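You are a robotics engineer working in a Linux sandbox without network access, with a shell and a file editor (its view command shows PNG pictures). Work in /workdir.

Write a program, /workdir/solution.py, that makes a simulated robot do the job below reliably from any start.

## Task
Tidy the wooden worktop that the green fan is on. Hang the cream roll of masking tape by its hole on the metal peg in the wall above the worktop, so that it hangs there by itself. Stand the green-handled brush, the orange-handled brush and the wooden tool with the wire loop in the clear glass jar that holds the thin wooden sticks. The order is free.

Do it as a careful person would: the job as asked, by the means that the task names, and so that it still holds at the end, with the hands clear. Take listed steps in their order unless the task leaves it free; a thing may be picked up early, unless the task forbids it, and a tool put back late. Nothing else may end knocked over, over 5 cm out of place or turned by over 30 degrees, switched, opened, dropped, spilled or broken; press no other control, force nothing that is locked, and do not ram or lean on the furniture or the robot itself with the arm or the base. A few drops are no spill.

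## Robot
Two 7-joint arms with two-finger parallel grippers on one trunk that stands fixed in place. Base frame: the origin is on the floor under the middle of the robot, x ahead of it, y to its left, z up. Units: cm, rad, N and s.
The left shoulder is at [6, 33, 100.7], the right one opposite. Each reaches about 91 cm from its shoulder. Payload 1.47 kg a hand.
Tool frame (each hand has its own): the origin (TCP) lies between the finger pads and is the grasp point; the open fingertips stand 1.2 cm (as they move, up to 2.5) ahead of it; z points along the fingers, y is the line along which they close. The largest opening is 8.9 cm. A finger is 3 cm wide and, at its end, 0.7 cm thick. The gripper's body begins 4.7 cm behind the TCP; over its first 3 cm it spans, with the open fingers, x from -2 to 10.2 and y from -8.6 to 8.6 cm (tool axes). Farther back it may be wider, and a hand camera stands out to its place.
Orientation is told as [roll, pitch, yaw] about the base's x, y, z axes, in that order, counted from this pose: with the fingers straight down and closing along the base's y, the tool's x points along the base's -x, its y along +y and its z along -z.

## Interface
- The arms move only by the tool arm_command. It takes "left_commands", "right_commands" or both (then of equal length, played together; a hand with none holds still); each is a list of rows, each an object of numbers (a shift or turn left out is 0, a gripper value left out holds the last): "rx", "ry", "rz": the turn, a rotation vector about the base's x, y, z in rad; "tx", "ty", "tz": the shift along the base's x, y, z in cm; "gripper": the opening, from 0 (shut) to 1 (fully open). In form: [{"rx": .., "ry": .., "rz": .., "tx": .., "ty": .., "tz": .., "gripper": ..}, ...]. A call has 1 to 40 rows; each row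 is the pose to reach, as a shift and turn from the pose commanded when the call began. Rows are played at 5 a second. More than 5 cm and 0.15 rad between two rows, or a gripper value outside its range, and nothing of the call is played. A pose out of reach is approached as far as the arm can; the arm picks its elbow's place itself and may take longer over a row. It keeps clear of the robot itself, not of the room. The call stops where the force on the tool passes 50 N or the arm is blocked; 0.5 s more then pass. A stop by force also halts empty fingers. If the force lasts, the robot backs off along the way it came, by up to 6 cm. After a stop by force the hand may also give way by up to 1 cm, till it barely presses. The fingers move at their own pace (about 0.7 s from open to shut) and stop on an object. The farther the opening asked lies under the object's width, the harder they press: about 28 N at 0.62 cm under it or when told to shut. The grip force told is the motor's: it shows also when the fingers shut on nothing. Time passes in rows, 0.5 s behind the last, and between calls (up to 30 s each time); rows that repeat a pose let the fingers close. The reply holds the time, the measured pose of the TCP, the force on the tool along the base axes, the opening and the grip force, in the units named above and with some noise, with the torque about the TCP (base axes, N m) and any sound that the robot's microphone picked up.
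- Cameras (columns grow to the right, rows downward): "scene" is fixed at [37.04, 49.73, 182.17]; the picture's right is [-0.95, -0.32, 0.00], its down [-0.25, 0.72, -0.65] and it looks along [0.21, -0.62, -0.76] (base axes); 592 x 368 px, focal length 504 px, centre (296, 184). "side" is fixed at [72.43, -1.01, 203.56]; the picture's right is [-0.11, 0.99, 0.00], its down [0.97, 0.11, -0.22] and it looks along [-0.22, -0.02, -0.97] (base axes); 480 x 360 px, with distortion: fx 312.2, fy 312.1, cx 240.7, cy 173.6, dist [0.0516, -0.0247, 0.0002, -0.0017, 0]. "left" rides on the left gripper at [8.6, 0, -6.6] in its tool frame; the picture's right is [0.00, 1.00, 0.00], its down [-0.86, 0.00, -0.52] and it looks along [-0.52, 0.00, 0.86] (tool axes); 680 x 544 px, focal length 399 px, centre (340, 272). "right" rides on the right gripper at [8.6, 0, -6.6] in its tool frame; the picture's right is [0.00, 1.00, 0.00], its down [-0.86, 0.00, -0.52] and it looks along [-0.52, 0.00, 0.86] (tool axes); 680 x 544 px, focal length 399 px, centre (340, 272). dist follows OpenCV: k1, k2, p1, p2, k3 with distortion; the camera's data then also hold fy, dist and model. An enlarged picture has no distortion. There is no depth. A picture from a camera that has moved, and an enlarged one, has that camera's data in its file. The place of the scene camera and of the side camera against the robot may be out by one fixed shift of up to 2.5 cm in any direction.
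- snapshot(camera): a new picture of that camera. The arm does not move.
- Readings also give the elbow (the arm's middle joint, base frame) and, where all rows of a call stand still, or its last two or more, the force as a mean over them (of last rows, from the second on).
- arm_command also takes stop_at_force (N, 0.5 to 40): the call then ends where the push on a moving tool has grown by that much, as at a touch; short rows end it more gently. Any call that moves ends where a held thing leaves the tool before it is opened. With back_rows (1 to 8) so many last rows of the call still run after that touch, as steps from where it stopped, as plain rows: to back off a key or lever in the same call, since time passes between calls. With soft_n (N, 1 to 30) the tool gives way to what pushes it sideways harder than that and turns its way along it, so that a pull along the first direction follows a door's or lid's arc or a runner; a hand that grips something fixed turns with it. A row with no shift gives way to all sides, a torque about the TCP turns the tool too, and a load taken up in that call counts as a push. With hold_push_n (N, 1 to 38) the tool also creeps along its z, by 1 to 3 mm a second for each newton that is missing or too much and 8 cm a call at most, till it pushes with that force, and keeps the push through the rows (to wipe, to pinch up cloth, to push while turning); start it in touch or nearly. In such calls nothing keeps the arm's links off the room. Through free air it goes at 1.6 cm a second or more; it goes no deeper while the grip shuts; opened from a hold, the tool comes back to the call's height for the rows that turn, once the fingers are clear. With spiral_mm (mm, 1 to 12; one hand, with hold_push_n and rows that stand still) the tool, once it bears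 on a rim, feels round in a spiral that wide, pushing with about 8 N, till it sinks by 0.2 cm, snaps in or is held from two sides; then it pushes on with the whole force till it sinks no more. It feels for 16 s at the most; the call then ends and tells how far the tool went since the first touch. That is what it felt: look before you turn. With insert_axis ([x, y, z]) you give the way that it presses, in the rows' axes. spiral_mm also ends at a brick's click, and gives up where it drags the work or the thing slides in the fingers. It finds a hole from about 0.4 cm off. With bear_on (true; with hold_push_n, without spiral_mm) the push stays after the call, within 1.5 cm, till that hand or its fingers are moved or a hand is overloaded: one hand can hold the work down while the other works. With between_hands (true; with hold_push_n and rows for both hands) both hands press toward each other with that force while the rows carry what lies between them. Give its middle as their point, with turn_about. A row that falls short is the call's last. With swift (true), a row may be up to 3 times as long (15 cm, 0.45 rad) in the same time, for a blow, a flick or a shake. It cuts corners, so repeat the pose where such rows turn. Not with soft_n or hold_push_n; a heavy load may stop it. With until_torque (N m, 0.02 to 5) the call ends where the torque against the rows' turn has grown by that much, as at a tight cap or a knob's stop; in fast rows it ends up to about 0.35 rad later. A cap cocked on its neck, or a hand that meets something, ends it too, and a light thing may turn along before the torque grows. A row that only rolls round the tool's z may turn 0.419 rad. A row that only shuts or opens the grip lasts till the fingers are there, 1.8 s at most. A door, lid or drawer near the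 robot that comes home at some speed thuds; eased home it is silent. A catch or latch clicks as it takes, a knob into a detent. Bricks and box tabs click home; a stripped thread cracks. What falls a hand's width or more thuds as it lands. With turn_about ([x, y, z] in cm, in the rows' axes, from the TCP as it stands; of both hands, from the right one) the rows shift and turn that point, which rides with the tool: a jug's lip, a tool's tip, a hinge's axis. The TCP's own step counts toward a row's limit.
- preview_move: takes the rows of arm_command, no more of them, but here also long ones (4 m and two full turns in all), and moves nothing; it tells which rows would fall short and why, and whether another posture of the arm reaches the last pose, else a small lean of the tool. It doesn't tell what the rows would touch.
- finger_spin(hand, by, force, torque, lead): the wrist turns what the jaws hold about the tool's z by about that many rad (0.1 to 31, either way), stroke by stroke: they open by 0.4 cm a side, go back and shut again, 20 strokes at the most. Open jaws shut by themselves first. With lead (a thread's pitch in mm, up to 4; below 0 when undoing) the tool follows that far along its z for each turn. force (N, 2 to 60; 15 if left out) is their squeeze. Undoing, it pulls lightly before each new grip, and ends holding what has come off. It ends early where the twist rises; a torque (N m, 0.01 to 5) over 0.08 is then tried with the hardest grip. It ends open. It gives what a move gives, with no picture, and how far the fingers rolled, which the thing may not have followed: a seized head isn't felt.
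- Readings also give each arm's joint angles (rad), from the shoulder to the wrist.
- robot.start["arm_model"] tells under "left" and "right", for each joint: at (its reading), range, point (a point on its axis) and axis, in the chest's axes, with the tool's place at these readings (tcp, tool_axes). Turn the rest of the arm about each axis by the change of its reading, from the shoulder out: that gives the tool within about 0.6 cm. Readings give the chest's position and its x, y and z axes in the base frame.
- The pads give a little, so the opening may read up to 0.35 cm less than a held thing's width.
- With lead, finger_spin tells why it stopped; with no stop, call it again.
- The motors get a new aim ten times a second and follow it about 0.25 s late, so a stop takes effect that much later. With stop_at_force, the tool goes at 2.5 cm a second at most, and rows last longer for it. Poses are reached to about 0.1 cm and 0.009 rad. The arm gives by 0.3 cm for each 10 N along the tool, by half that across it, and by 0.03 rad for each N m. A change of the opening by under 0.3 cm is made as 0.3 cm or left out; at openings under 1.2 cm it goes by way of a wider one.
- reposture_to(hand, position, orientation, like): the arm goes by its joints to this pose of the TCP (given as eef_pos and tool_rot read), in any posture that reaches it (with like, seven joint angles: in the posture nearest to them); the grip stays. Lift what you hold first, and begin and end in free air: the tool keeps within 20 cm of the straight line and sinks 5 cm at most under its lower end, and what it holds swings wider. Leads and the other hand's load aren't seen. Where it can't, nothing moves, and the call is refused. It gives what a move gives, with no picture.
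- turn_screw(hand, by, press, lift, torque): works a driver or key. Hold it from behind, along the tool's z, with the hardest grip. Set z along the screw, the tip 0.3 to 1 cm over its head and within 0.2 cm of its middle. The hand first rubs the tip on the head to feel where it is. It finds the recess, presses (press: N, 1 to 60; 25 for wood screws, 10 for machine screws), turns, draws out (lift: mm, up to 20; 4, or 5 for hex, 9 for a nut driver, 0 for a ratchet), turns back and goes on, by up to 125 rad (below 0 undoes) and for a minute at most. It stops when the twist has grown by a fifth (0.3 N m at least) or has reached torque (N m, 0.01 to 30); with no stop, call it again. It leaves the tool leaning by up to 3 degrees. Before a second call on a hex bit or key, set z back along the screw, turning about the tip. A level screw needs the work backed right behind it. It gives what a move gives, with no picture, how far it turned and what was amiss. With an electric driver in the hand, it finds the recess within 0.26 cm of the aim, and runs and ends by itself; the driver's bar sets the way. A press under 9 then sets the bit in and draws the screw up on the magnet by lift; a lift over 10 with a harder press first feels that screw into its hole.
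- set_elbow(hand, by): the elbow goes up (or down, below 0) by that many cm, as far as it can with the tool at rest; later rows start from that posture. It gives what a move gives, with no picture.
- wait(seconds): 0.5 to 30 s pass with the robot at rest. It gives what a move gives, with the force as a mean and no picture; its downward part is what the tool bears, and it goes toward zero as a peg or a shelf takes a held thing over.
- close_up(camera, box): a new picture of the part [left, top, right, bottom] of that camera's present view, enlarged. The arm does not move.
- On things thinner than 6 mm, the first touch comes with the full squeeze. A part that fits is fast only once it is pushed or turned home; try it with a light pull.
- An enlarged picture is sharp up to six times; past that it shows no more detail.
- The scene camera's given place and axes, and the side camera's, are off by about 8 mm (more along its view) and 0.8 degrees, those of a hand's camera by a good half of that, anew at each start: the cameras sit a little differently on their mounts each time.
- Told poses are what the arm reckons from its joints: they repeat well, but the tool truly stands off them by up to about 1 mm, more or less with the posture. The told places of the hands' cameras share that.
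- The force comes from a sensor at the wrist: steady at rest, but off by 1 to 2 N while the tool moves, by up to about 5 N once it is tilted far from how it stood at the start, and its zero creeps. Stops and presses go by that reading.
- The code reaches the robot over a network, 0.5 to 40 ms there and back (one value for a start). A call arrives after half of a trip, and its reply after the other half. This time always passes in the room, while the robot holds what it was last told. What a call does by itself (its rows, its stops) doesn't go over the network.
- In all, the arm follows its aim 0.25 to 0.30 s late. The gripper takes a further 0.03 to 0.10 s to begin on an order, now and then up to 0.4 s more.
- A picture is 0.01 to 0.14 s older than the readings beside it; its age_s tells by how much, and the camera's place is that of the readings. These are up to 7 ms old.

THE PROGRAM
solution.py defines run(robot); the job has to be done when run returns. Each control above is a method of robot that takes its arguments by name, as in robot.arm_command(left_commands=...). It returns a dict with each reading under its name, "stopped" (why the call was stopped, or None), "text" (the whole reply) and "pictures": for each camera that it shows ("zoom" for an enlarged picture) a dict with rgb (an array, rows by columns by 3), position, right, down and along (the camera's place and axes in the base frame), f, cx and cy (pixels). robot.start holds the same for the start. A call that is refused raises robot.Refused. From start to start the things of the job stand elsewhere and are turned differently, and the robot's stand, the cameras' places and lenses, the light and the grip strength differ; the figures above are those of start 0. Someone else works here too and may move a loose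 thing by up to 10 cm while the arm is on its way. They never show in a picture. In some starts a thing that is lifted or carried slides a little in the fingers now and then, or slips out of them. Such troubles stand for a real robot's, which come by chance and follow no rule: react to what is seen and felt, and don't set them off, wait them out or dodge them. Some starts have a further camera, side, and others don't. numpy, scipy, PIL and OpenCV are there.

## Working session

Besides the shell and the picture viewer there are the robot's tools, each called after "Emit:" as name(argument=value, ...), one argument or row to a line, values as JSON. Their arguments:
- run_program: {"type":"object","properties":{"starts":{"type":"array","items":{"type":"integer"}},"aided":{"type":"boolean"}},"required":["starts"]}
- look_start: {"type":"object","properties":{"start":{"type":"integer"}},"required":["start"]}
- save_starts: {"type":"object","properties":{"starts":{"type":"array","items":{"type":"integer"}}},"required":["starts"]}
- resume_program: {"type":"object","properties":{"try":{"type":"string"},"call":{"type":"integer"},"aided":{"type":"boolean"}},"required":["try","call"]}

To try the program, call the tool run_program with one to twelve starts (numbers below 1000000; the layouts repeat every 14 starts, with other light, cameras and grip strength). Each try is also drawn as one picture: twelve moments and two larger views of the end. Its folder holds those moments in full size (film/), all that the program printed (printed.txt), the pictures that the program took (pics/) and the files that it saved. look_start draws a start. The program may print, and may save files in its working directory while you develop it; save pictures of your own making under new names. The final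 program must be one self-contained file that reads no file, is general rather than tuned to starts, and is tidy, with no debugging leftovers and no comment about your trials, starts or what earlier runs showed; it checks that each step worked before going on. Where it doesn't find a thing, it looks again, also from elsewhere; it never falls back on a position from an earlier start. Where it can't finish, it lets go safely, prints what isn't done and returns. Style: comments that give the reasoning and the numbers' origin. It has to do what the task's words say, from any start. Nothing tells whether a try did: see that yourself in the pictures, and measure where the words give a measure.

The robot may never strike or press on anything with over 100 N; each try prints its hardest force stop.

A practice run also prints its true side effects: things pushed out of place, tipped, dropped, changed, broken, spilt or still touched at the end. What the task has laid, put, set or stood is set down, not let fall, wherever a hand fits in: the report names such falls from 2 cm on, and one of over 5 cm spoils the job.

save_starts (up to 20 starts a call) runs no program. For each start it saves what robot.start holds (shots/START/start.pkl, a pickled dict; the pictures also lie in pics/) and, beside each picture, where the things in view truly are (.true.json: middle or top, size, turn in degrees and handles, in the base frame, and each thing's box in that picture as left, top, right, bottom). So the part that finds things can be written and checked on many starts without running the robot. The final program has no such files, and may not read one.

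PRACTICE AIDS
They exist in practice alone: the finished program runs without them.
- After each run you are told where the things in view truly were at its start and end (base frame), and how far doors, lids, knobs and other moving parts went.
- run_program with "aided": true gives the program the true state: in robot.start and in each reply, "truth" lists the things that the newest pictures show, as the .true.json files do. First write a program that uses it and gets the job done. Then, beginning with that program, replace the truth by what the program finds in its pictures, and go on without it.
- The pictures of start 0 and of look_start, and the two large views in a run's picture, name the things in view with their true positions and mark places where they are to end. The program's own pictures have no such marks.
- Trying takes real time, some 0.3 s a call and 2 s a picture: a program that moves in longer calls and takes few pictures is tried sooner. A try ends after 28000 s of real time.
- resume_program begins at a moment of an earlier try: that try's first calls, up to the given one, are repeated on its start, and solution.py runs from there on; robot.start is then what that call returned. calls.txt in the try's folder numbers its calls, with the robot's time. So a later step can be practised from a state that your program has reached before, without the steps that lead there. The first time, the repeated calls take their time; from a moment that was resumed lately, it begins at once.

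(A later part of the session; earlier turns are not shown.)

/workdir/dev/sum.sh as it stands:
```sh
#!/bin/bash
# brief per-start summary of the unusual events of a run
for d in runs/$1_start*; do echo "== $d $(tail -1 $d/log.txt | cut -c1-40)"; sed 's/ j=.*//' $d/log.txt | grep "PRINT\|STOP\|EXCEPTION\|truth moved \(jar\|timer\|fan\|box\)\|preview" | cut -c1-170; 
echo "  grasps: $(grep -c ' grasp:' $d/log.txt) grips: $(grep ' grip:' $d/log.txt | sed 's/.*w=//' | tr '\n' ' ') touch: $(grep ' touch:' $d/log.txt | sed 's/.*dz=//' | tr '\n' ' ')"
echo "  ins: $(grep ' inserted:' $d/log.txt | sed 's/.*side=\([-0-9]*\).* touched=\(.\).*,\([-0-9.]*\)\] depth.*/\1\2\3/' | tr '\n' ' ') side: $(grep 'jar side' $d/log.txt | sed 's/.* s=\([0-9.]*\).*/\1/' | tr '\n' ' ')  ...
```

Emit:
run_program(
  starts=[100,101,102,103,104,105,106,107,108,109,110,111],
  aided=true,
)

```text
start 100: the program ran to its end; ended at 426 s after 237 calls; force stops 0; side effects: none; picture: runs/020_start100/film.png
truly, at the start (base frame, cm): masking tape roll middle [53.8, -27.0, 87.9], turned -90.0 degrees; wall peg top [81.5, 0.0, 127.5], turned -90.0 degrees; worn green brush middle [44.9, -3.0, 87.3], turned 123.0 degrees; stick jar top [49.8, -46.0, 87.5], turned -90.0 degrees; worn orange brush middle [40.4, -19.9, 87.3], turned -108.0 degrees; wire loop tool middle [51.8, -35.7, 87.4], turned 179.0 degrees; tap spout middle [71.7, 37.5, 113.0], turned to 0.0 degrees (shut 0.0, open 60.0)
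truly, at the end (base frame, cm): masking tape roll middle [81.6, 0.0, 123.5], turned -83.0 degrees; wall peg top [81.5, 0.0, 127.5], turned -90.0 degrees; worn green brush middle [49.9, -46.9, 94.9], turned 69.0 degrees; stick jar top [49.8, -46.0, 87.5], turned -90.0 degrees; worn orange brush middle [49.4, -46.5, 95.0], turned 66.0 degrees; wire loop tool middle [48.9, -45.3, 93.1], turned -130.0 degrees; fan rotor middle [67.8, -10.0, 100.5], turned to -0.0 degrees (shut 0.0, open 360.0); wooden dowel middle [48.7, -46.4, 94.4], turned -160.0 degrees; wooden dowel middle [49.1, -46.6, 94.4], turned -157.0 degrees; wooden dowel middle [49.3, -47.7, 95.0], turned -156.0 degrees; wooden dowel middle [50.2, -47.2, 94.4], turned -36.0 degrees; tap spout middle [71.7, 37.5, 113.0], turned to 0.0 degrees (shut 0.0, open 60.0); stick jar middle [49.8, -46.0, 92.3], turned -90.0 degrees; small drying fan middle [68.0, -10.0, 98.0], turned -90.0 degrees; small rings drawer middle [70.5, -34.7, 93.6], slid to 0.0 (shut 0.0, open 8.5); dial middle [37.0, -48.0, 91.8], turned to 0.0 degrees (shut 0.0, open 355.0)
truly, parts that move: tap spout turns from 0 (shut) to 60 (open) degrees: 0 at the start, 0 to 0 on the way, 0 at the end; fan rotor turns from 0 (shut) to 360 (open) degrees: -0 at the start, -0 to -0 on the way, -0 at the end; fan switch slides from 0 (shut) to 14 (open) mm: 0 at the start, 0 to 0 on the way, 0 at the end; small rings drawer slides from 0 (shut) to 85 (open) mm: 0 at the start, 0 to 0 on the way, 0 at the end; dial turns from 0 (shut) to 355 (open) degrees: 0 at the start, 0 to 0 on the way, 0 at the end; small beads drawer slides from 0 (shut) to 85 (open) mm: 0 at the start, 0 to 0 on the way, 0 at the end; small bells drawer slides from 0 (shut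) to 85 (open) mm: 0 at the start, 0 to 0 on the way, 0 at the end; small hooks drawer slides from 0 (shut) to 85 (open) mm: 0 at the start, 0 to 0 on the way, 0 at the end

start 101: the program ran to its end; ended at 561 s after 296 calls; force stops 0; side effects: none; picture: runs/020_start101/film.png
truly, at the start (base frame, cm): masking tape roll middle [53.8, -22.0, 87.9], turned -90.0 degrees; wall peg top [81.5, 5.0, 127.5], turned -90.0 degrees; worn green brush middle [36.4, 6.2, 87.3], turned -177.0 degrees; stick jar top [49.8, -41.0, 87.5], turned -90.0 degrees; worn orange brush middle [64.1, 7.6, 87.3], turned 168.0 degrees; wire loop tool middle [59.2, -37.9, 87.4], turned 70.0 degrees
truly, at the end (base frame, cm): masking tape roll middle [81.1, 5.0, 123.4], turned 14.0 degrees; wall peg top [81.5, 5.0, 127.5], turned -90.0 degrees; worn green brush middle [49.9, -41.9, 94.9], turned 67.0 degrees; stick jar top [49.8, -41.0, 87.5], turned -90.0 degrees; worn orange brush middle [49.2, -41.3, 95.0], turned 58.0 degrees; wire loop tool middle [48.9, -40.2, 93.1], turned -128.0 degrees; fan rotor middle [67.8, -5.0, 100.5], turned to -0.0 degrees (shut 0.0, open 360.0); wooden dowel middle [48.7, -41.3, 94.4], turned -161.0 degrees; wooden dowel middle [49.1, -41.6, 94.3], turned -158.0 degrees; wooden dowel middle [49.3, -42.6, 95.0], turned -156.0 degrees; wooden dowel middle [50.2, -42.2, 94.4], turned -38.0 degrees; stick jar middle [49.8, -41.0, 92.3], turned -90.0 degrees; small drying fan middle [68.0, -5.0, 98.0], turned -90.0 degrees; small rings drawer middle [70.5, -29.7, 93.6], slid to 0.0 (shut 0.0, open 8.5); dial middle [37.0, -43.0, 91.8], turned to 0.0 degrees (shut 0.0, open 355.0); fan switch middle [64.2, -4.3, 89.6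], slid to 0.0 (shut 0.0, open 1.4)
truly, parts that move: fan rotor turns from 0 (shut) to 360 (open) degrees: -0 at the start, -0 to -0 on the way, -0 at the end; fan switch slides from 0 (shut) to 14 (open) mm: 0 at the start, 0 to 0 on the way, 0 at the end; dial turns from 0 (shut) to 355 (open) degrees: 0 at the start, 0 to 0 on the way, 0 at the end; small rings drawer slides from 0 (shut) to 85 (open) mm: 0 at the start, 0 to 0 on the way, 0 at the end; small beads drawer slides from 0 (shut) to 85 (open) mm: 0 at the start, 0 to 0 on the way, 0 at the end; tap spout turns from 0 (shut) to 60 (open) degrees: 0 at the start, 0 to 0 on the way, 0 at the end; small bells drawer slides from 0 (shut) to 85 (open) mm: 0 at the start, 0 to 0 on the way, 0 at the end; small hooks drawer slides from 0 (shut) to 85 (open) mm: 0 at the start, 0 to 0 on the way, 0 at the end

start 102: the program ran to its end; ended at 624 s after 333 calls; force stops 0; side effects: none; picture: runs/020_start102/film.png
truly, at the start (base frame, cm): masking tape roll middle [53.8, -27.0, 87.9], turned -90.0 degrees; wall peg top [81.5, 0.0, 127.5], turned -90.0 degrees; worn green brush middle [38.2, -11.0, 87.3], turned 168.0 degrees; stick jar top [49.8, -46.0, 87.5], turned -90.0 degrees; worn orange brush middle [48.7, -2.7, 87.3], turned 156.0 degrees; wire loop tool middle [53.8, -38.0, 87.4], turned -29.0 degrees; tap spout middle [71.7, 37.5, 113.0], turned to 0.0 degrees (shut 0.0, open 60.0)
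truly, at the end (base frame, cm): masking tape roll middle [81.5, 0.0, 123.4], turned 29.0 degrees; wall peg top [81.5, 0.0, 127.5], turned -90.0 degrees; worn green brush middle [51.4, -46.6, 95.1], turned 110.0 degrees; stick jar top [49.8, -46.0, 87.5], turned -90.0 degrees; worn orange brush middle [49.3, -46.5, 94.9], turned 73.0 degrees; wire loop tool middle [50.4, -46.1, 93.1], turned -75.0 degrees; tap spout middle [71.7, 37.5, 113.0], turned to 0.0 degrees (shut 0.0, open 60.0); fan rotor middle [67.8, -10.0, 100.5], turned to -0.0 degrees (shut 0.0, open 360.0); wooden dowel middle [48.5, -46.5, 94.5], turned -167.0 degrees; wooden dowel middle [48.9, -46.7, 94.4], turned -163.0 degrees; wooden dowel middle [49.3, -47.8, 95.0], turned -160.0 degrees; wooden dowel middle [50.1, -47.3, 94.4], turned -31.0 degrees; stick jar middle [49.8, -46.0, 92.3], turned -90.0 degrees; small drying fan middle [68.0, -10.0, 98.0], turned -90.0 degrees; small rings drawer middle [70.5, -34.7, 93.6], slid to 0.0 (shut 0.0, open 8.5); dial middle [37.0, -48.0, 91.8], turned to 0.0 degrees (shut 0.0, open 355.0)
truly, parts that move: tap spout turns from 0 (shut) to 60 (open) degrees: 0 at the start, 0 to 0 on the way, 0 at the end; fan rotor turns from 0 (shut) to 360 (open) degrees: -0 at the start, -0 to -0 on the way, -0 at the end; fan switch slides from 0 (shut) to 14 (open) mm: 0 at the start, 0 to 0 on the way, 0 at the end; dial turns from 0 (shut) to 355 (open) degrees: 0 at the start, 0 to 0 on the way, 0 at the end; small rings drawer slides from 0 (shut) to 85 (open) mm: 0 at the start, 0 to 0 on the way, 0 at the end; small beads drawer slides from 0 (shut) to 85 (open) mm: 0 at the start, 0 to 0 on the way, 0 at the end; small bells drawer slides from 0 (shut)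 to 85 (open) mm: 0 at the start, 0 to 0 on the way, 0 at the end; small hooks drawer slides from 0 (shut) to 85 (open) mm: 0 at the start, 0 to 0 on the way, 0 at the end
Setback with the roll of tape: the roll is no longer where it was seen

start 103: the program ran to its end; ended at 585 s after 321 calls; force stops 0; side effects: none; picture: runs/020_start103/film.png
truly, at the start (base frame, cm): masking tape roll middle [53.8, -32.0, 87.9], turned -90.0 degrees; wall peg top [81.5, -5.0, 127.5], turned -90.0 degrees; worn green brush middle [42.4, -24.8, 87.3], turned 90.0 degrees; stick jar top [49.8, -51.0, 87.5], turned -90.0 degrees; worn orange brush middle [54.6, -2.8, 87.3], turned 8.0 degrees; wire loop tool middle [57.8, -46.1, 87.4], turned -90.0 degrees; tap spout middle [71.7, 32.5, 113.0], turned to 0.0 degrees (shut 0.0, open 60.0)
truly, at the end (base frame, cm): masking tape roll middle [81.7, -5.0, 123.5], turned -84.0 degrees; wall peg top [81.5, -5.0, 127.5], turned -90.0 degrees; worn green brush middle [49.1, -51.7, 95.1], turned 66.0 degrees; stick jar top [49.8, -51.0, 87.5], turned -90.0 degrees; worn orange brush middle [49.7, -51.3, 95.0], turned 80.0 degrees; wire loop tool middle [50.0, -51.3, 92.8], turned -111.0 degrees; fan rotor middle [67.8, -15.0, 100.5], turned to -0.0 degrees (shut 0.0, open 360.0); wooden dowel middle [48.3, -51.6, 94.7], turned -170.0 degrees; wooden dowel middle [48.8, -52.0, 94.6], turned -154.0 degrees; wooden dowel middle [49.2, -52.8, 95.0], turned -164.0 degrees; wooden dowel middle [50.4, -52.4, 94.5], turned -21.0 degrees; tap spout middle [71.7, 32.5, 113.0], turned to 0.0 degrees (shut 0.0, open 60.0); stick jar middle [49.8, -51.0, 92.3], turned -90.0 degrees; small drying fan middle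 [68.0, -15.0, 98.0], turned -90.0 degrees; small rings drawer middle [70.5, -39.7, 93.6], slid to 0.0 (shut 0.0, open 8.5); dial middle [37.0, -53.0, 91.8], turned to 0.0 degrees (shut 0.0, open 355.0)
truly, parts that move: tap spout turns from 0 (shut) to 60 (open) degrees: 0 at the start, 0 to 0 on the way, 0 at the end; fan rotor turns from 0 (shut) to 360 (open) degrees: -0 at the start, -0 to -0 on the way, -0 at the end; dial turns from 0 (shut) to 355 (open) degrees: 0 at the start, 0 to 0 on the way, 0 at the end; small rings drawer slides from 0 (shut) to 85 (open) mm: 0 at the start, 0 to 0 on the way, 0 at the end; fan switch slides from 0 (shut) to 14 (open) mm: 0 at the start, 0 to 0 on the way, 0 at the end; small beads drawer slides from 0 (shut) to 85 (open) mm: 0 at the start, 0 to 0 on the way, 0 at the end; small bells drawer slides from 0 (shut) to 85 (open) mm: 0 at the start, 0 to 0 on the way, 0 at the end; small hooks drawer slides from 0 (shut) to 85 (open) mm: 0 at the start, 0 to 0 on the way, 0 at the end
Setback with the wire loop tool: the wire loop tool is not seen in the hand

start 104: the program ran to its end; ended at 617 s after 335 calls; force stops 0; side effects: none; picture: runs/020_start104/film.png
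truly, at the start (base frame, cm): masking tape roll middle [48.8, -22.0, 87.9], turned -90.0 degrees; wall peg top [76.5, 5.0, 127.5], turned -90.0 degrees; worn green brush middle [36.8, 4.6, 87.3], turned 90.0 degrees; stick jar top [44.8, -41.0, 87.5], turned -90.0 degrees; worn orange brush middle [50.8, -1.0, 87.3], turned 109.0 degrees; wire loop tool middle [50.5, -32.7, 87.4], turned -145.0 degrees; tap spout middle [66.7, 42.5, 113.0], turned to 0.0 degrees (shut 0.0, open 60.0); cold tap middle [74.5, 36.1, 93.1], turned to 0.0 degrees (shut 0.0, open 85.0)
truly, at the end (base frame, cm): masking tape roll middle [76.8, 5.0, 123.4], turned -89.0 degrees; wall peg top [76.5, 5.0, 127.5], turned -90.0 degrees; worn green brush middle [45.2, -41.9, 95.0], turned 95.0 degrees; stick jar top [44.8, -41.0, 87.5], turned -90.0 degrees; worn orange brush middle [46.0, -41.6, 95.0], turned 95.0 degrees; wire loop tool middle [44.3, -40.5, 93.0], turned -106.0 degrees; tap spout middle [66.7, 42.5, 113.0], turned to 0.0 degrees (shut 0.0, open 60.0); fan rotor middle [62.8, -5.0, 100.5], turned to -0.0 degrees (shut 0.0, open 360.0); wooden dowel middle [43.7, -41.4, 94.4], turned -162.0 degrees; wooden dowel middle [44.0, -41.7, 94.4], turned -159.0 degrees; wooden dowel middle [44.3, -42.7, 95.0], turned -156.0 degrees; wooden dowel middle [45.2, -42.2, 94.4], turned -36.0 degrees; stick jar middle [44.8, -41.0, 92.3], turned -90.0 degrees; small drying fan middle [63.0, -5.0, 98.0], turned -90.0 degrees; small rings drawer middle [65.5, -29.7, 93.6], slid to 0.0 (shut 0.0, open 8.5); dial middle [32.0, -43.0, 91.8], turned to 0.0 degrees (shut 0.0, open 355.0)
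truly, parts that move: tap spout turns from 0 (shut) to 60 (open) degrees: 0 at the start, 0 to 0 on the way, 0 at the end; cold tap turns from 0 (shut) to 85 (open) degrees: 0 at the start, 0 to 0 on the way, 0 at the end; hot tap turns from 0 (shut) to 85 (open) degrees: 0 at the start, 0 to 0 on the way, 0 at the end; fan rotor turns from 0 (shut) to 360 (open) degrees: -0 at the start, -0 to -0 on the way, -0 at the end; fan switch slides from 0 (shut) to 14 (open) mm: 0 at the start, 0 to 0 on the way, 0 at the end; small rings drawer slides from 0 (shut) to 85 (open) mm: 0 at the start, 0 to 0 on the way, 0 at the end; dial turns from 0 (shut) to 355 (open) degrees: 0 at the start, 0 to 0 on the way, 0 at the end; small beads drawer slides from 0 (shut) to 85 (open) mm: 0 at the start, 0 to 0 on the way, 0 at the end
Setback with the roll of tape: stopped in row 8 (right hand): the held thing left the tool; the commanded pose is now the measured one

start 105: the program ran to its end; ended at 993 s after 533 calls; force stops 0; side effects: none; picture: runs/020_start105/film.png
truly, at the start (base frame, cm): masking tape roll middle [48.8, -27.0, 87.9], turned -90.0 degrees; wall peg top [76.5, 0.0, 127.5], turned -90.0 degrees; worn green brush middle [49.1, -9.0, 87.3], turned 133.0 degrees; stick jar top [44.8, -46.0, 87.5], turned -90.0 degrees; worn orange brush middle [40.0, 1.0, 87.3], turned 170.0 degrees; wire loop tool middle [60.9, -23.1, 87.4], turned -21.0 degrees; tap spout middle [66.7, 37.5, 113.0], turned to 0.0 degrees (shut 0.0, open 60.0); cold tap middle [74.5, 31.1, 93.1], turned to 0.0 degrees (shut 0.0, open 85.0); hot tap middle [74.5, 43.9, 93.1], turned to 0.0 degrees (shut 0.0, open 85.0)
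truly, at the end (base frame, cm): masking tape roll middle [76.4, -0.1, 123.5], turned -84.0 degrees; wall peg top [76.5, 0.0, 127.5], turned -90.0 degrees; worn green brush middle [43.2, -45.6, 95.0], turned 41.0 degrees; stick jar top [44.8, -46.0, 87.5], turned -90.0 degrees; worn orange brush middle [43.8, -45.9, 95.0], turned 46.0 degrees; wire loop tool middle [45.1, -45.7, 93.0], turned -127.0 degrees; tap spout middle [66.7, 37.5, 113.0], turned to 0.0 degrees (shut 0.0, open 60.0); fan rotor middle [62.8, -10.0, 100.5], turned to -0.0 degrees (shut 0.0, open 360.0); wooden dowel middle [43.7, -46.3, 94.4], turned -159.0 degrees; wooden dowel middle [44.1, -46.6, 94.3], turned -157.0 degrees; wooden dowel middle [44.3, -47.6, 95.0], turned -156.0 degrees; wooden dowel middle [45.2, -47.1, 94.4], turned -39.0 degrees; stick jar middle [44.8, -46.0, 92.3], turned -90.0 degrees; small drying fan middle [63.0, -10.0, 98.0], turned -90.0 degrees; small rings drawer middle [65.5, -34.7, 93.6], slid to 0.0 (shut 0.0, open 8.5); hot tap middle [74.5, 43.9, 93.1], turned to 0.0 degrees (shut 0.0, open 85.0)
truly, parts that move: tap spout turns from 0 (shut) to 60 (open) degrees: 0 at the start, 0 to 0 on the way, 0 at the end; cold tap turns from 0 (shut) to 85 (open) degrees: 0 at the start, 0 to 0 on the way, 0 at the end; hot tap turns from 0 (shut) to 85 (open) degrees: 0 at the start, 0 to 0 on the way, 0 at the end; fan rotor turns from 0 (shut) to 360 (open) degrees: -0 at the start, -0 to -0 on the way, -0 at the end; fan switch slides from 0 (shut) to 14 (open) mm: 0 at the start, 0 to 0 on the way, 0 at the end; dial turns from 0 (shut) to 355 (open) degrees: 0 at the start, 0 to 0 on the way, 0 at the end; small rings drawer slides from 0 (shut) to 85 (open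) mm: 0 at the start, 0 to 0 on the way, 0 at the end; small beads drawer slides from 0 (shut) to 85 (open) mm: 0 at the start, 0 to 0 on the way, 0 at the end
Setback with the wire loop tool: the hand cannot get at the jar
Setback with the wire loop tool: the hand cannot get at the jar
Setback with the wire loop tool: the hand cannot get at the jar

start 106: the program ran to its end; ended at 569 s after 301 calls; force stops 0; side effects: none; picture: runs/020_start106/film.png
truly, at the start (base frame, cm): masking tape roll middle [53.8, -22.0, 87.9], turned -90.0 degrees; wall peg top [81.5, 5.0, 127.5], turned -90.0 degrees; worn green brush middle [51.8, 5.7, 87.3], turned -168.0 degrees; stick jar top [49.8, -41.0, 87.5], turned -90.0 degrees; worn orange brush middle [31.1, -8.8, 87.3], turned 134.0 degrees; wire loop tool middle [40.5, -22.5, 87.4], turned -82.0 degrees; tap spout middle [71.7, 42.5, 113.0], turned to 0.0 degrees (shut 0.0, open 60.0)
truly, at the end (base frame, cm): masking tape roll middle [81.9, 5.0, 123.5], turned -84.0 degrees; wall peg top [81.5, 5.0, 127.5], turned -90.0 degrees; worn green brush middle [49.7, -41.9, 94.9], turned 71.0 degrees; stick jar top [49.8, -41.0, 87.5], turned -90.0 degrees; worn orange brush middle [49.2, -41.4, 95.0], turned 68.0 degrees; wire loop tool middle [50.8, -41.2, 93.1], turned -95.0 degrees; fan rotor middle [67.8, -5.0, 100.5], turned to -0.0 degrees (shut 0.0, open 360.0); wooden dowel middle [48.7, -41.3, 94.4], turned -168.0 degrees; wooden dowel middle [49.0, -41.7, 94.3], turned -165.0 degrees; wooden dowel middle [49.3, -42.7, 95.0], turned -158.0 degrees; tap spout middle [71.7, 42.5, 113.0], turned to 0.0 degrees (shut 0.0, open 60.0); wooden dowel middle [50.1, -42.3, 94.4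], turned -35.0 degrees; stick jar middle [49.8, -41.0, 92.3], turned -90.0 degrees; small drying fan middle [68.0, -5.0, 98.0], turned -90.0 degrees; small rings drawer middle [70.5, -29.7, 93.6], slid to 0.0 (shut 0.0, open 8.5); dial middle [37.0, -43.0, 91.8], turned to 0.0 degrees (shut 0.0, open 355.0)
truly, parts that move: tap spout turns from 0 (shut) to 60 (open) degrees: 0 at the start, 0 to 0 on the way, 0 at the end; fan rotor turns from 0 (shut) to 360 (open) degrees: -0 at the start, -0 to -0 on the way, -0 at the end; dial turns from 0 (shut) to 355 (open) degrees: 0 at the start, 0 to 0 on the way, 0 at the end; small rings drawer slides from 0 (shut) to 85 (open) mm: 0 at the start, 0 to 0 on the way, 0 at the end; fan switch slides from 0 (shut) to 14 (open) mm: 0 at the start, 0 to 0 on the way, 0 at the end; small beads drawer slides from 0 (shut) to 85 (open) mm: 0 at the start, 0 to 0 on the way, 0 at the end; small bells drawer slides from 0 (shut) to 85 (open) mm: 0 at the start, 0 to 0 on the way, 0 at the end; small hooks drawer slides from 0 (shut) to 85 (open) mm: 0 at the start, 0 to 0 on the way, 0 at the end

start 107: the program ran to its end; ended at 491 s after 269 calls; force stops 0; side effects: none; picture: runs/020_start107/film.png
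truly, at the start (base frame, cm): masking tape roll middle [53.8, -22.0, 87.9], turned -90.0 degrees; wall peg top [81.5, 5.0, 127.5], turned -90.0 degrees; worn green brush middle [36.5, -9.6, 87.3], turned -173.0 degrees; stick jar top [49.8, -41.0, 87.5], turned -90.0 degrees; worn orange brush middle [54.7, -5.1, 87.3], turned 77.0 degrees; wire loop tool middle [55.8, -32.9, 87.4], turned 18.0 degrees; tap spout middle [71.7, 42.5, 113.0], turned to 0.0 degrees (shut 0.0, open 60.0)
truly, at the end (base frame, cm): masking tape roll middle [81.9, 4.9, 123.4], turned -85.0 degrees; wall peg top [81.5, 5.0, 127.5], turned -90.0 degrees; worn green brush middle [49.8, -41.7, 94.9], turned 93.0 degrees; stick jar top [49.8, -41.0, 87.5], turned -90.0 degrees; worn orange brush middle [50.4, -41.1, 95.1], turned 100.0 degrees; wire loop tool middle [50.6, -41.1, 93.0], turned -93.0 degrees; fan rotor middle [67.8, -5.0, 100.5], turned to -0.0 degrees (shut 0.0, open 360.0); wooden dowel middle [48.7, -41.4, 94.4], turned -163.0 degrees; wooden dowel middle [49.0, -41.6, 94.4], turned -160.0 degrees; wooden dowel middle [49.3, -42.7, 95.0], turned -157.0 degrees; tap spout middle [71.7, 42.5, 113.0], turned to 0.0 degrees (shut 0.0, open 60.0); wooden dowel middle [50.2, -42.3, 94.4], turned -36.0 degrees; stick jar middle [49.8, -41.0, 92.3], turned -90.0 degrees; small drying fan middle [68.0, -5.0, 98.0], turned -90.0 degrees; small rings drawer middle [70.5, -29.7, 93.6], slid to 0.0 (shut 0.0, open 8.5); dial middle [37.0, -43.0, 91.8], turned to 0.0 degrees (shut 0.0, open 355.0)
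truly, parts that move: tap spout turns from 0 (shut) to 60 (open) degrees: 0 at the start, 0 to 0 on the way, 0 at the end; fan rotor turns from 0 (shut) to 360 (open) degrees: -0 at the start, -0 to -0 on the way, -0 at the end; fan switch slides from 0 (shut) to 14 (open) mm: 0 at the start, 0 to 0 on the way, 0 at the end; dial turns from 0 (shut) to 355 (open) degrees: 0 at the start, 0 to 0 on the way, 0 at the end; small rings drawer slides from 0 (shut) to 85 (open) mm: 0 at the start, 0 to 0 on the way, 0 at the end; small beads drawer slides from 0 (shut) to 85 (open) mm: 0 at the start, 0 to 0 on the way, 0 at the end; small bells drawer slides from 0 (shut) to 85 (open) mm: 0 at the start, 0 to 0 on the way, 0 at the end; small hooks drawer slides from 0 (shut) to 85 (open) mm: 0 at the start, 0 to 0 on the way, 0 at the end

start 108: the program ran to its end; ended at 438 s after 240 calls; force stops 0; side effects: none; picture: runs/020_start108/film.png
truly, at the start (base frame, cm): masking tape roll middle [58.8, -22.0, 87.9], turned -90.0 degrees; wall peg top [86.5, 5.0, 127.5], turned -90.0 degrees; worn green brush middle [58.1, -4.6, 87.3], turned 71.0 degrees; stick jar top [54.8, -41.0, 87.5], turned -90.0 degrees; worn orange brush middle [41.3, -4.6, 87.3], turned 79.0 degrees; wire loop tool middle [62.5, -32.4, 87.4], turned -36.0 degrees
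truly, at the end (base frame, cm): masking tape roll middle [85.6, 4.9, 123.6], turned -80.0 degrees; wall peg top [86.5, 5.0, 127.5], turned -90.0 degrees; worn green brush middle [56.3, -41.7, 95.1], turned 101.0 degrees; stick jar top [54.8, -41.0, 87.5], turned -90.0 degrees; worn orange brush middle [56.0, -41.1, 95.1], turned 106.0 degrees; wire loop tool middle [55.2, -40.7, 92.9], turned -76.0 degrees; fan rotor middle [72.8, -5.0, 100.5], turned to -0.0 degrees (shut 0.0, open 360.0); wooden dowel middle [53.6, -41.2, 94.5], turned -162.0 degrees; wooden dowel middle [54.0, -41.5, 94.3], turned -161.0 degrees; wooden dowel middle [54.3, -42.6, 95.0], turned -156.0 degrees; wooden dowel middle [55.2, -42.2, 94.4], turned -38.0 degrees; stick jar middle [54.8, -41.0, 92.3], turned -90.0 degrees; small drying fan middle [73.0, -5.0, 98.0], turned -90.0 degrees; small rings drawer middle [75.5, -29.7, 93.6], slid to 0.0 (shut 0.0, open 8.5); dial middle [42.0, -43.0, 91.8], turned to 0.0 degrees (shut 0.0, open 355.0); fan switch middle [69.2, -4.3, 89.6], slid to 0.0 (shut 0.0, open 1.4)
truly, parts that move: fan rotor turns from 0 (shut) to 360 (open) degrees: -0 at the start, -0 to -0 on the way, -0 at the end; fan switch slides from 0 (shut) to 14 (open) mm: 0 at the start, 0 to 0 on the way, 0 at the end; dial turns from 0 (shut) to 355 (open) degrees: 0 at the start, 0 to 0 on the way, 0 at the end; small rings drawer slides from 0 (shut) to 85 (open) mm: 0 at the start, 0 to 0 on the way, 0 at the end; tap spout turns from 0 (shut) to 60 (open) degrees: 0 at the start, 0 to 0 on the way, 0 at the end; small beads drawer slides from 0 (shut) to 85 (open) mm: 0 at the start, 0 to 0 on the way, 0 at the end; small bells drawer slides from 0 (shut) to 85 (open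) mm: 0 at the start, 0 to 0 on the way, 0 at the end; small hooks drawer slides from 0 (shut) to 85 (open) mm: 0 at the start, 0 to 0 on the way, 0 at the end

start 109: the program ran to its end; ended at 503 s after 274 calls; force stops 0; side effects: none; picture: runs/020_start109/film.png
truly, at the start (base frame, cm): masking tape roll middle [53.8, -22.0, 87.9], turned -90.0 degrees; wall peg top [81.5, 5.0, 127.5], turned -90.0 degrees; worn green brush middle [52.4, 5.1, 87.3], turned -104.0 degrees; stick jar top [49.8, -41.0, 87.5], turned -90.0 degrees; worn orange brush middle [32.2, -3.6, 87.3], turned 160.0 degrees; wire loop tool middle [37.6, -33.2, 87.4], turned -28.0 degrees; tap spout middle [71.7, 42.5, 113.0], turned to 0.0 degrees (shut 0.0, open 60.0)
truly, at the end (base frame, cm): masking tape roll middle [81.7, 5.0, 123.4], turned -86.0 degrees; wall peg top [81.5, 5.0, 127.5], turned -90.0 degrees; worn green brush middle [49.8, -41.9, 94.9], turned 67.0 degrees; stick jar top [49.8, -41.0, 87.5], turned -90.0 degrees; worn orange brush middle [49.3, -41.4, 95.0], turned 62.0 degrees; wire loop tool middle [48.7, -40.2, 93.0], turned -135.0 degrees; fan rotor middle [67.8, -5.0, 100.5], turned to -0.0 degrees (shut 0.0, open 360.0); wooden dowel middle [48.7, -41.4, 94.4], turned -162.0 degrees; wooden dowel middle [49.0, -41.6, 94.3], turned -161.0 degrees; wooden dowel middle [49.3, -42.7, 95.0], turned -156.0 degrees; tap spout middle [71.7, 42.5, 113.0], turned to 0.0 degrees (shut 0.0, open 60.0); wooden dowel middle [50.2, -42.2, 94.4], turned -37.0 degrees; stick jar middle [49.8, -41.0, 92.3], turned -90.0 degrees; small drying fan middle [68.0, -5.0, 98.0], turned -90.0 degrees; small rings drawer middle [70.5, -29.7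, 93.6], slid to 0.0 (shut 0.0, open 8.5); dial middle [37.0, -43.0, 91.8], turned to 0.0 degrees (shut 0.0, open 355.0)
truly, parts that move: tap spout turns from 0 (shut) to 60 (open) degrees: 0 at the start, 0 to 0 on the way, 0 at the end; fan rotor turns from 0 (shut) to 360 (open) degrees: -0 at the start, -0 to -0 on the way, -0 at the end; fan switch slides from 0 (shut) to 14 (open) mm: 0 at the start, 0 to 0 on the way, 0 at the end; small rings drawer slides from 0 (shut) to 85 (open) mm: 0 at the start, 0 to 0 on the way, 0 at the end; dial turns from 0 (shut) to 355 (open) degrees: 0 at the start, 0 to 0 on the way, 0 at the end; small beads drawer slides from 0 (shut) to 85 (open) mm: 0 at the start, 0 to 0 on the way, 0 at the end; small bells drawer slides from 0 (shut) to 85 (open) mm: 0 at the start, 0 to 0 on the way, 0 at the end; small hooks drawer slides from 0 (shut) to 85 (open) mm: 0 at the start, 0 to 0 on the way, 0 at the end

start 110: the program ran to its end; ended at 519 s after 274 calls; force stops 0; side effects: none; picture: runs/020_start110/film.png
truly, at the start (base frame, cm): masking tape roll middle [48.8, -27.0, 87.9], turned -90.0 degrees; wall peg top [76.5, 0.0, 127.5], turned -90.0 degrees; worn green brush middle [36.0, 2.7, 87.3], turned -13.0 degrees; stick jar top [44.8, -46.0, 87.5], turned -90.0 degrees; worn orange brush middle [51.5, -4.1, 87.3], turned -116.0 degrees; wire loop tool middle [62.0, -25.0, 87.4], turned -177.0 degrees; tap spout middle [66.7, 37.5, 113.0], turned to 0.0 degrees (shut 0.0, open 60.0)
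truly, at the end (base frame, cm): masking tape roll middle [76.8, -0.1, 123.4], turned -85.0 degrees; wall peg top [76.5, 0.0, 127.5], turned -90.0 degrees; worn green brush middle [44.9, -46.9, 94.9], turned 78.0 degrees; stick jar top [44.8, -46.0, 87.5], turned -90.0 degrees; worn orange brush middle [44.4, -46.5, 95.0], turned 76.0 degrees; wire loop tool middle [46.1, -46.1, 93.1], turned -78.0 degrees; tap spout middle [66.7, 37.5, 113.0], turned to 0.0 degrees (shut 0.0, open 60.0); fan rotor middle [62.8, -10.0, 100.5], turned to -0.0 degrees (shut 0.0, open 360.0); wooden dowel middle [43.7, -46.3, 94.4], turned -165.0 degrees; wooden dowel middle [44.0, -46.6, 94.3], turned -162.0 degrees; wooden dowel middle [44.3, -47.7, 95.0], turned -156.0 degrees; wooden dowel middle [45.1, -47.2, 94.4], turned -36.0 degrees; stick jar middle [44.8, -46.0, 92.3], turned -90.0 degrees; small drying fan middle [63.0, -10.0, 98.0], turned -90.0 degrees; small rings drawer middle [65.5, -34.7, 93.6], slid to 0.0 (shut 0.0, open 8.5); dial middle [32.0, -48.0, 91.8], turned to 0.0 degrees (shut 0.0, open 355.0)
truly, parts that move: tap spout turns from 0 (shut) to 60 (open) degrees: 0 at the start, 0 to 0 on the way, 0 at the end; fan rotor turns from 0 (shut) to 360 (open) degrees: -0 at the start, -0 to -0 on the way, -0 at the end; fan switch slides from 0 (shut) to 14 (open) mm: 0 at the start, 0 to 0 on the way, 0 at the end; small rings drawer slides from 0 (shut) to 85 (open) mm: 0 at the start, 0 to 0 on the way, 0 at the end; small beads drawer slides from 0 (shut) to 85 (open) mm: 0 at the start, 0 to 0 on the way, 0 at the end; dial turns from 0 (shut) to 355 (open) degrees: 0 at the start, 0 to 0 on the way, 0 at the end; small bells drawer slides from 0 (shut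) to 85 (open) mm: 0 at the start, 0 to 0 on the way, 0 at the end; small hooks drawer slides from 0 (shut) to 85 (open) mm: 0 at the start, 0 to 0 on the way, 0 at the end

start 111: the program ran to its end; ended at 424 s after 234 calls; force stops 0; side effects: none; picture: runs/020_start111/film.png
truly, at the start (base frame, cm): masking tape roll middle [53.8, -22.0, 87.9], turned -90.0 degrees; wall peg top [81.5, 5.0, 127.5], turned -90.0 degrees; worn green brush middle [42.3, 5.0, 87.3], turned 82.0 degrees; stick jar top [49.8, -41.0, 87.5], turned -90.0 degrees; worn orange brush middle [44.7, -14.1, 87.3], turned -78.0 degrees; wire loop tool middle [52.0, -31.9, 87.4], turned 174.0 degrees; tap spout middle [71.7, 42.5, 113.0], turned to 0.0 degrees (shut 0.0, open 60.0)
truly, at the end (base frame, cm): masking tape roll middle [81.8, 4.9, 123.4], turned -85.0 degrees; wall peg top [81.5, 5.0, 127.5], turned -90.0 degrees; worn green brush middle [51.6, -41.5, 95.2], turned 112.0 degrees; stick jar top [49.8, -41.0, 87.5], turned -90.0 degrees; worn orange brush middle [51.0, -41.1, 95.2], turned 113.0 degrees; wire loop tool middle [50.1, -40.8, 92.9], turned -61.0 degrees; fan rotor middle [67.8, -5.0, 100.5], turned to -0.0 degrees (shut 0.0, open 360.0); wooden dowel middle [48.6, -41.4, 94.5], turned -163.0 degrees; wooden dowel middle [49.0, -41.6, 94.4], turned -160.0 degrees; wooden dowel middle [49.3, -42.7, 95.0], turned -156.0 degrees; wooden dowel middle [50.1, -42.2, 94.4], turned -37.0 degrees; tap spout middle [71.7, 42.5, 113.0], turned to 0.0 degrees (shut 0.0, open 60.0); stick jar middle [49.8, -41.0, 92.3], turned -90.0 degrees; small drying fan middle [68.0, -5.0, 98.0], turned -90.0 degrees; small rings drawer middle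 [70.5, -29.7, 93.6], slid to 0.0 (shut 0.0, open 8.5); dial middle [37.0, -43.0, 91.8], turned to 0.0 degrees (shut 0.0, open 355.0)
truly, parts that move: tap spout turns from 0 (shut) to 60 (open) degrees: 0 at the start, 0 to 0 on the way, 0 at the end; fan rotor turns from 0 (shut) to 360 (open) degrees: -0 at the start, -0 to -0 on the way, -0 at the end; fan switch slides from 0 (shut) to 14 (open) mm: 0 at the start, 0 to 0 on the way, 0 at the end; dial turns from 0 (shut) to 355 (open) degrees: 0 at the start, 0 to 0 on the way, 0 at the end; small rings drawer slides from 0 (shut) to 85 (open) mm: 0 at the start, 0 to 0 on the way, 0 at the end; small beads drawer slides from 0 (shut) to 85 (open) mm: 0 at the start, 0 to 0 on the way, 0 at the end; small bells drawer slides from 0 (shut) to 85 (open) mm: 0 at the start, 0 to 0 on the way, 0 at the end; small hooks drawer slides from 0 (shut) to 85 (open) mm: 0 at the start, 0 to 0 on the way, 0 at the end
```

```bash
cd /workdir && dev/sum.sh 020 | cut -c1-200; sed 's/ j=.*//' runs/020_start105/log.txt | grep -v "straighten" | awk '$1>150 && $1<470' | cut -c1-150
```

```text
== runs/020_start100   426 c237 v56 end: real=630.48
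  grasps: 4 grips: 0.80 0.76 0.72 0.60 0.56  touch: -0.19 -0.18 -0.15 -0.15 
  ins: 80F3.3 70T0.27 70F0.24  side: 0.53 0.44 0.44 0.39 0.45 0.38  top: 0.52 0.48 0.52 0.51  held: -0.30|-0.15 -0.20|-0.10 -0.35|-0.35 
== runs/020_start101   560 c296 v66 end: real=797.43
  grasps: 6 grips: 0.75 0.88 0.72 0.65 0.60 0.60 0.60  touch: -0.13 -0.13 -0.17 -0.14 -0.17 -0.12 
  ins: 80F3.3 70T0.43 70T0.3  side: 0.55 0.42 0.44 0.38 0.38 0.37  top: 0.50 0.46 0.49 0.48  held: -0.35|-0.15 -0.05|-0.30 0.05|-0.20 
== runs/020_start102   624 c333 v76 end: real=866.77
   91 c51 v14 PRINT Setback with the roll of tape: the roll is no longer where it was seen: 
  grasps: 6 grips: 0.88 0.72 0.64 0.61 0.64 0.61 0.77  touch: -0.12 -0.11 -0.13 -0.10 -0.14 -0.14 
  ins: 80F3.58 70T0.47 80T0.64  side: 0.54 0.43 0.46 0.41 0.41 0.41  top: 0.54 0.49 0.50 0.52 0.48  held: -0.20|0.10 0.15|0.05 -0.00|0.05 
== runs/020_start103   585 c321 v75 end: real=850.66
  270 c144 v32 PRINT Setback with the wire loop tool: the wire loop tool is not seen in the hand: 
  grasps: 5 grips: 0.85 0.92 0.72 0.64 0.60 0.60  touch: -0.23 -0.16 -0.21 -0.22 -0.26 
  ins: 80T5.4 80T0.26 80T0.13  side: 0.55 0.46 0.42 0.46 0.41  top: 0.48 0.42 0.44 0.44 0.45 0.41  held: -0.85|-0.45 7.00|-0.75 -0.20|-0.25 -0.15|-0.20 
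== runs/020_start104   617 c335 v77 end: real=872.23
  108 c63 v16 STOP: why=stopped in row 8 (right hand): the held thing left the tool; the comma at=[37.9,-29.15,105.27] w=0.00
  111 c63 v16 PRINT Setback with the roll of tape: stopped in row 8 (right hand): the held thing left the tool; the commanded pose is now the measured one: 
  195 c111 v29 STOP: why=stopped in row 2 (right hand): the held thing left the tool; the comma at=[49.12,-33.41,90.57] w=0.00
  grasps: 6 grips: 0.81 0.00 0.83 0.73 0.60 0.65 0.60 0.81  touch: -0.11 -0.07 -0.05 -0.06 -0.06 -0.07 
  ins: 80F3.51 70T0.4 70T0.41  side: 0.48 0.43 0.37 0.37 0.34 0.36  top: 0.52 0.52 0.52 0.48 0.44  held: -0.20|-0.00 0.05|-0.15 0.05|-0.25 
== runs/020_start105   993 c533 v115 end: real=1278.51
  230 c123 v25 PRINT Setback with the wire loop tool: the hand cannot get at the jar: 
  610 c323 v67 PRINT Setback with the wire loop tool: the hand cannot get at the jar: 
  737 c393 v83 PRINT Setback with the wire loop tool: the hand cannot get at the jar: 
  grasps: 10 grips: 0.84 0.88 0.72 0.64 0.60 0.64 0.60 0.72 0.72 0.88 0.72  touch: -0.11 -0.12 -0.10 -0.13 -0.11 -0.11 -0.12 -0.13 -0.11 -0.11 
  ins: 80T0.27 70T0.44 50F3.15  side: 0.52 0.45 0.45 0.39 0.40 0.33  top: 0.51 0.46 0.48 0.48 0.44 0.46 0.45 0.45 0.45 0.45  held: -0.60|-0.50 -0.45|-0.20 -0.80|-0.40 
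== runs/020_start106   569 c301 v69 end: real=806.78
  grasps: 5 grips: 0.83 0.86 0.72 0.65 0.61 0.61  touch: -0.10 -0.06 -0.10 -0.08 -0.07 
  ins: 80F3.54 70T0.46 80T0.5  side: 0.59 0.45 0.48 0.44 0.48 0.37  top: 0.53 0.49 0.52 0.48 0.45  held: -0.35|-0.00 -0.00|0.05 0.05|0.15 
== runs/020_start107   491 c269 v61 end: real=732.51
  grasps: 5 grips: 0.84 0.88 0.73 0.64 0.59 0.59  touch: -0.15 -0.17 -0.11 -0.17 -0.14 
  ins: 80F3.57 80T0.23 80T0.3  side: 0.54 0.44 0.46 0.41 0.45 0.38  top: 0.49 0.47 0.49 0.46  held: -0.20|0.05 0.05|-0.00 -0.05|-0.15 
== runs/020_start108   438 c240 v58 end: real=623.43
  grasps: 4 grips: 0.85 0.88 0.72 0.60 0.60  touch: -0.04 -0.04 -0.02 -0.02 
  ins: 80F3.46 60T0.34 70T0.38  side: 0.53 0.43 0.42 0.38 0.39 0.37  top: 0.47 0.46 0.41 0.37  held: -0.25|-0.05 -0.15|-0.25 -0.00|-0.20 
== runs/020_start109   503 c274 v62 end: real=741.49
  grasps: 5 grips: 0.84 0.87 0.73 0.64 0.59 0.59  touch: -0.15 -0.13 -0.17 -0.15 -0.15 
  ins: 80F3.62 70T0.49 70T0.58  side: 0.57 0.45 0.48 0.38 0.45 0.37  top: 0.49 0.47 0.46 0.42  held: -0.15|0.10 -0.00|-0.00 0.05|-0.00 
== runs/020_start110   519 c274 v65 end: real=737.74
  grasps: 4 grips: 0.84 0.71 0.61 0.63 0.61  touch: -0.08 -0.09 -0.10 -0.09 
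  ins: 80F3.3 70T0.38 90T0.31  side: 0.53 0.42 0.45 0.42 0.48 0.41  top: 0.52 0.47 0.46 0.45 0.42  held: -0.35|-0.20 -0.05|-0.05 -0.25|-0.30 
== runs/020_start111   424 c234 v56 end: real=637.32
  grasps: 4 grips: 0.84 0.72 0.72 0.60 0.60  touch: -0.03 0.04 -0.02 -0.02 
  ins: 80F3.39 60T0.5 70T0.47  side: 0.56 0.43 0.43 0.40 0.39 0.40  top: 0.54 0.46 0.44 0.40  held: -0.45|-0.10 -0.10|-0.05 -0.00|-0.00 
  158 c85 v20 tool look: s=0.89 centre=[60.92,-22.98,87.58] yaw=-20.46
  167 c89 v20 grasp: tool=wire loop tool s=2.50 jar=False ang=[-33.02,45.0,0.0] op=2.37 room=2.07
  167 c90 v21 glimpse: s=0.85 aside=0.00 along=0.17
  172 c92 v21 touch: dz=-0.11
  175 c94 v21 grip: w=0.88
  190 c101 v22    truth in hand loop: at=[1.09,0.17,4.6] yaw=-104.00 tilt=3
  197 c104 v22 laid: centre=[38.86,-12.02,87.58] yaw=-102.45
  207 c109 v23    truth moved loop: to=[38.7,-12.1,87.4] by=[0.0,-0.1,-2.5] yaw=-104.00 tilt=1
  209 c112 v24 tool look: s=0.89 centre=[38.7,-11.84,87.58] yaw=-104.03
  220 c117 v24 grasp: tool=wire loop tool s=8.80 jar=True ang=[47.19,45.0,0.0] op=2.25 room=4.00
  220 c118 v25 glimpse: s=0.84 aside=-0.15 along=-0.09
  225 c120 v25 touch: dz=-0.12
  228 c122 v25 grip: w=0.72
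  230 c123 v25 PRINT Setback with the wire loop tool: the hand cannot get at the jar: 
  230 c124 v26    truth in hand loop: at=[0.78,-0.09,4.2] yaw=-104.00 tilt=1
  255 c136 v27    truth moved loop: to=[38.7,-12.1,87.4] by=[0.1,0.0,-2.6] yaw=-104.00 tilt=1
  282 c153 v31 survey: roll=None rs=0.24 wire=[40.02,-6.31,87.58] gree=[43.68,-3.08,87.42] oran=[32.05,2.56,87.42]
  298 c156 v32 jar top: jar=[44.71,-45.92,87.13] s=0.48
  300 c160 v34 jar top: jar=[44.71,-45.92,87.13] s=0.48
  300 c161 v35 sides: best=[[80.0,-0.04],[70.0,-0.04],[90.0,-0.03],[60.0,-0.02]]
  312 c169 v37 tool look: s=0.83 centre=[49.15,-8.88,87.42] yaw=-46.72
  322 c173 v37 grasp: tool=green brush s=8.50 jar=False ang=[-75.4,-0.0,0.0] op=2.18 room=2.80
  322 c174 v38 glimpse: s=0.88 aside=0.01 along=-0.03
  328 c176 v38 touch: dz=-0.10
  330 c178 v38 grip: w=0.64
  348 c186 v39    truth in hand green: at=[-0.29,-0.03,2.3] yaw=-45.00 tilt=1
  356 c189 v39 laid: centre=[44.86,-33.02,87.42] yaw=134.96
  366 c194 v40    truth moved green: to=[44.7,-32.9,87.3] by=[0.0,0.0,-2.5] yaw=-45.00 tilt=1
  369 c197 v41 tool look: s=0.86 centre=[44.66,-32.67,87.42] yaw=135.19
  380 c202 v41 grasp: tool=green brush s=12.70 jar=True ang=[-52.05,55.0,0.0] op=2.15 room=3.19
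  380 c203 v42 glimpse: s=0.92 aside=-0.01 along=-0.18
  385 c205 v42 touch: dz=-0.13
  388 c207 v42 grip: w=0.60
  400 c213 v43    truth in hand green: at=[1.62,0.11,6.39] yaw=49.00 tilt=87
  400 c213 v43 tool held: gain=0.64 start=-0.60 end=-0.50 skew=0.20 step=0.61
  400 c213 v43    est in hand: at=[1.62,0.07,6.52] w=0.56
  400 c214 v44    truth in hand green: at=[1.62,0.11,6.39] yaw=49.00 tilt=87
  400 c214 v44 jar side: s=0.52 d=[0.1,0.1,0.0]
  404 c216 v45    truth in hand green: at=[1.61,0.12,6.4] yaw=63.00 tilt=87
  414 c218 v45 inserted: side=80.00 touched=True foot=[0.48,1.78,0.27] depth=12.40
  414 c219 v46    truth in hand green: at=[1.64,0.07,6.4] yaw=58.00 tilt=86
  414 c219 v46 jar side: s=0.45 d=[0.1,0.05,0.0]
  425 c225 v47    truth moved green: to=[43.3,-45.5,95.0] by=[-1.6,-0.9,-0.5] yaw=42.00 tilt=75
  425 c225 v47 stands: s=[0.28,0.57,0.21]
  435 c229 v48 jar top: jar=[44.66,-45.92,87.13] s=0.44
  435 c230 v49 sides: best=[[70.0,0.01],[60.0,0.01],[50.0,0.02],[80.0,0.02]]
  448 c238 v51 tool look: s=0.80 centre=[40.03,1.19,87.42] yaw=-10.13
  457 c242 v51 grasp: tool=orange brush s=8.50 jar=False ang=[-54.8,-0.0,0.0] op=2.18 room=3.88
  457 c243 v52 glimpse: s=0.92 aside=-0.02 along=-0.00
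  462 c245 v52 touch: dz=-0.11
  465 c247 v52 grip: w=0.64
```

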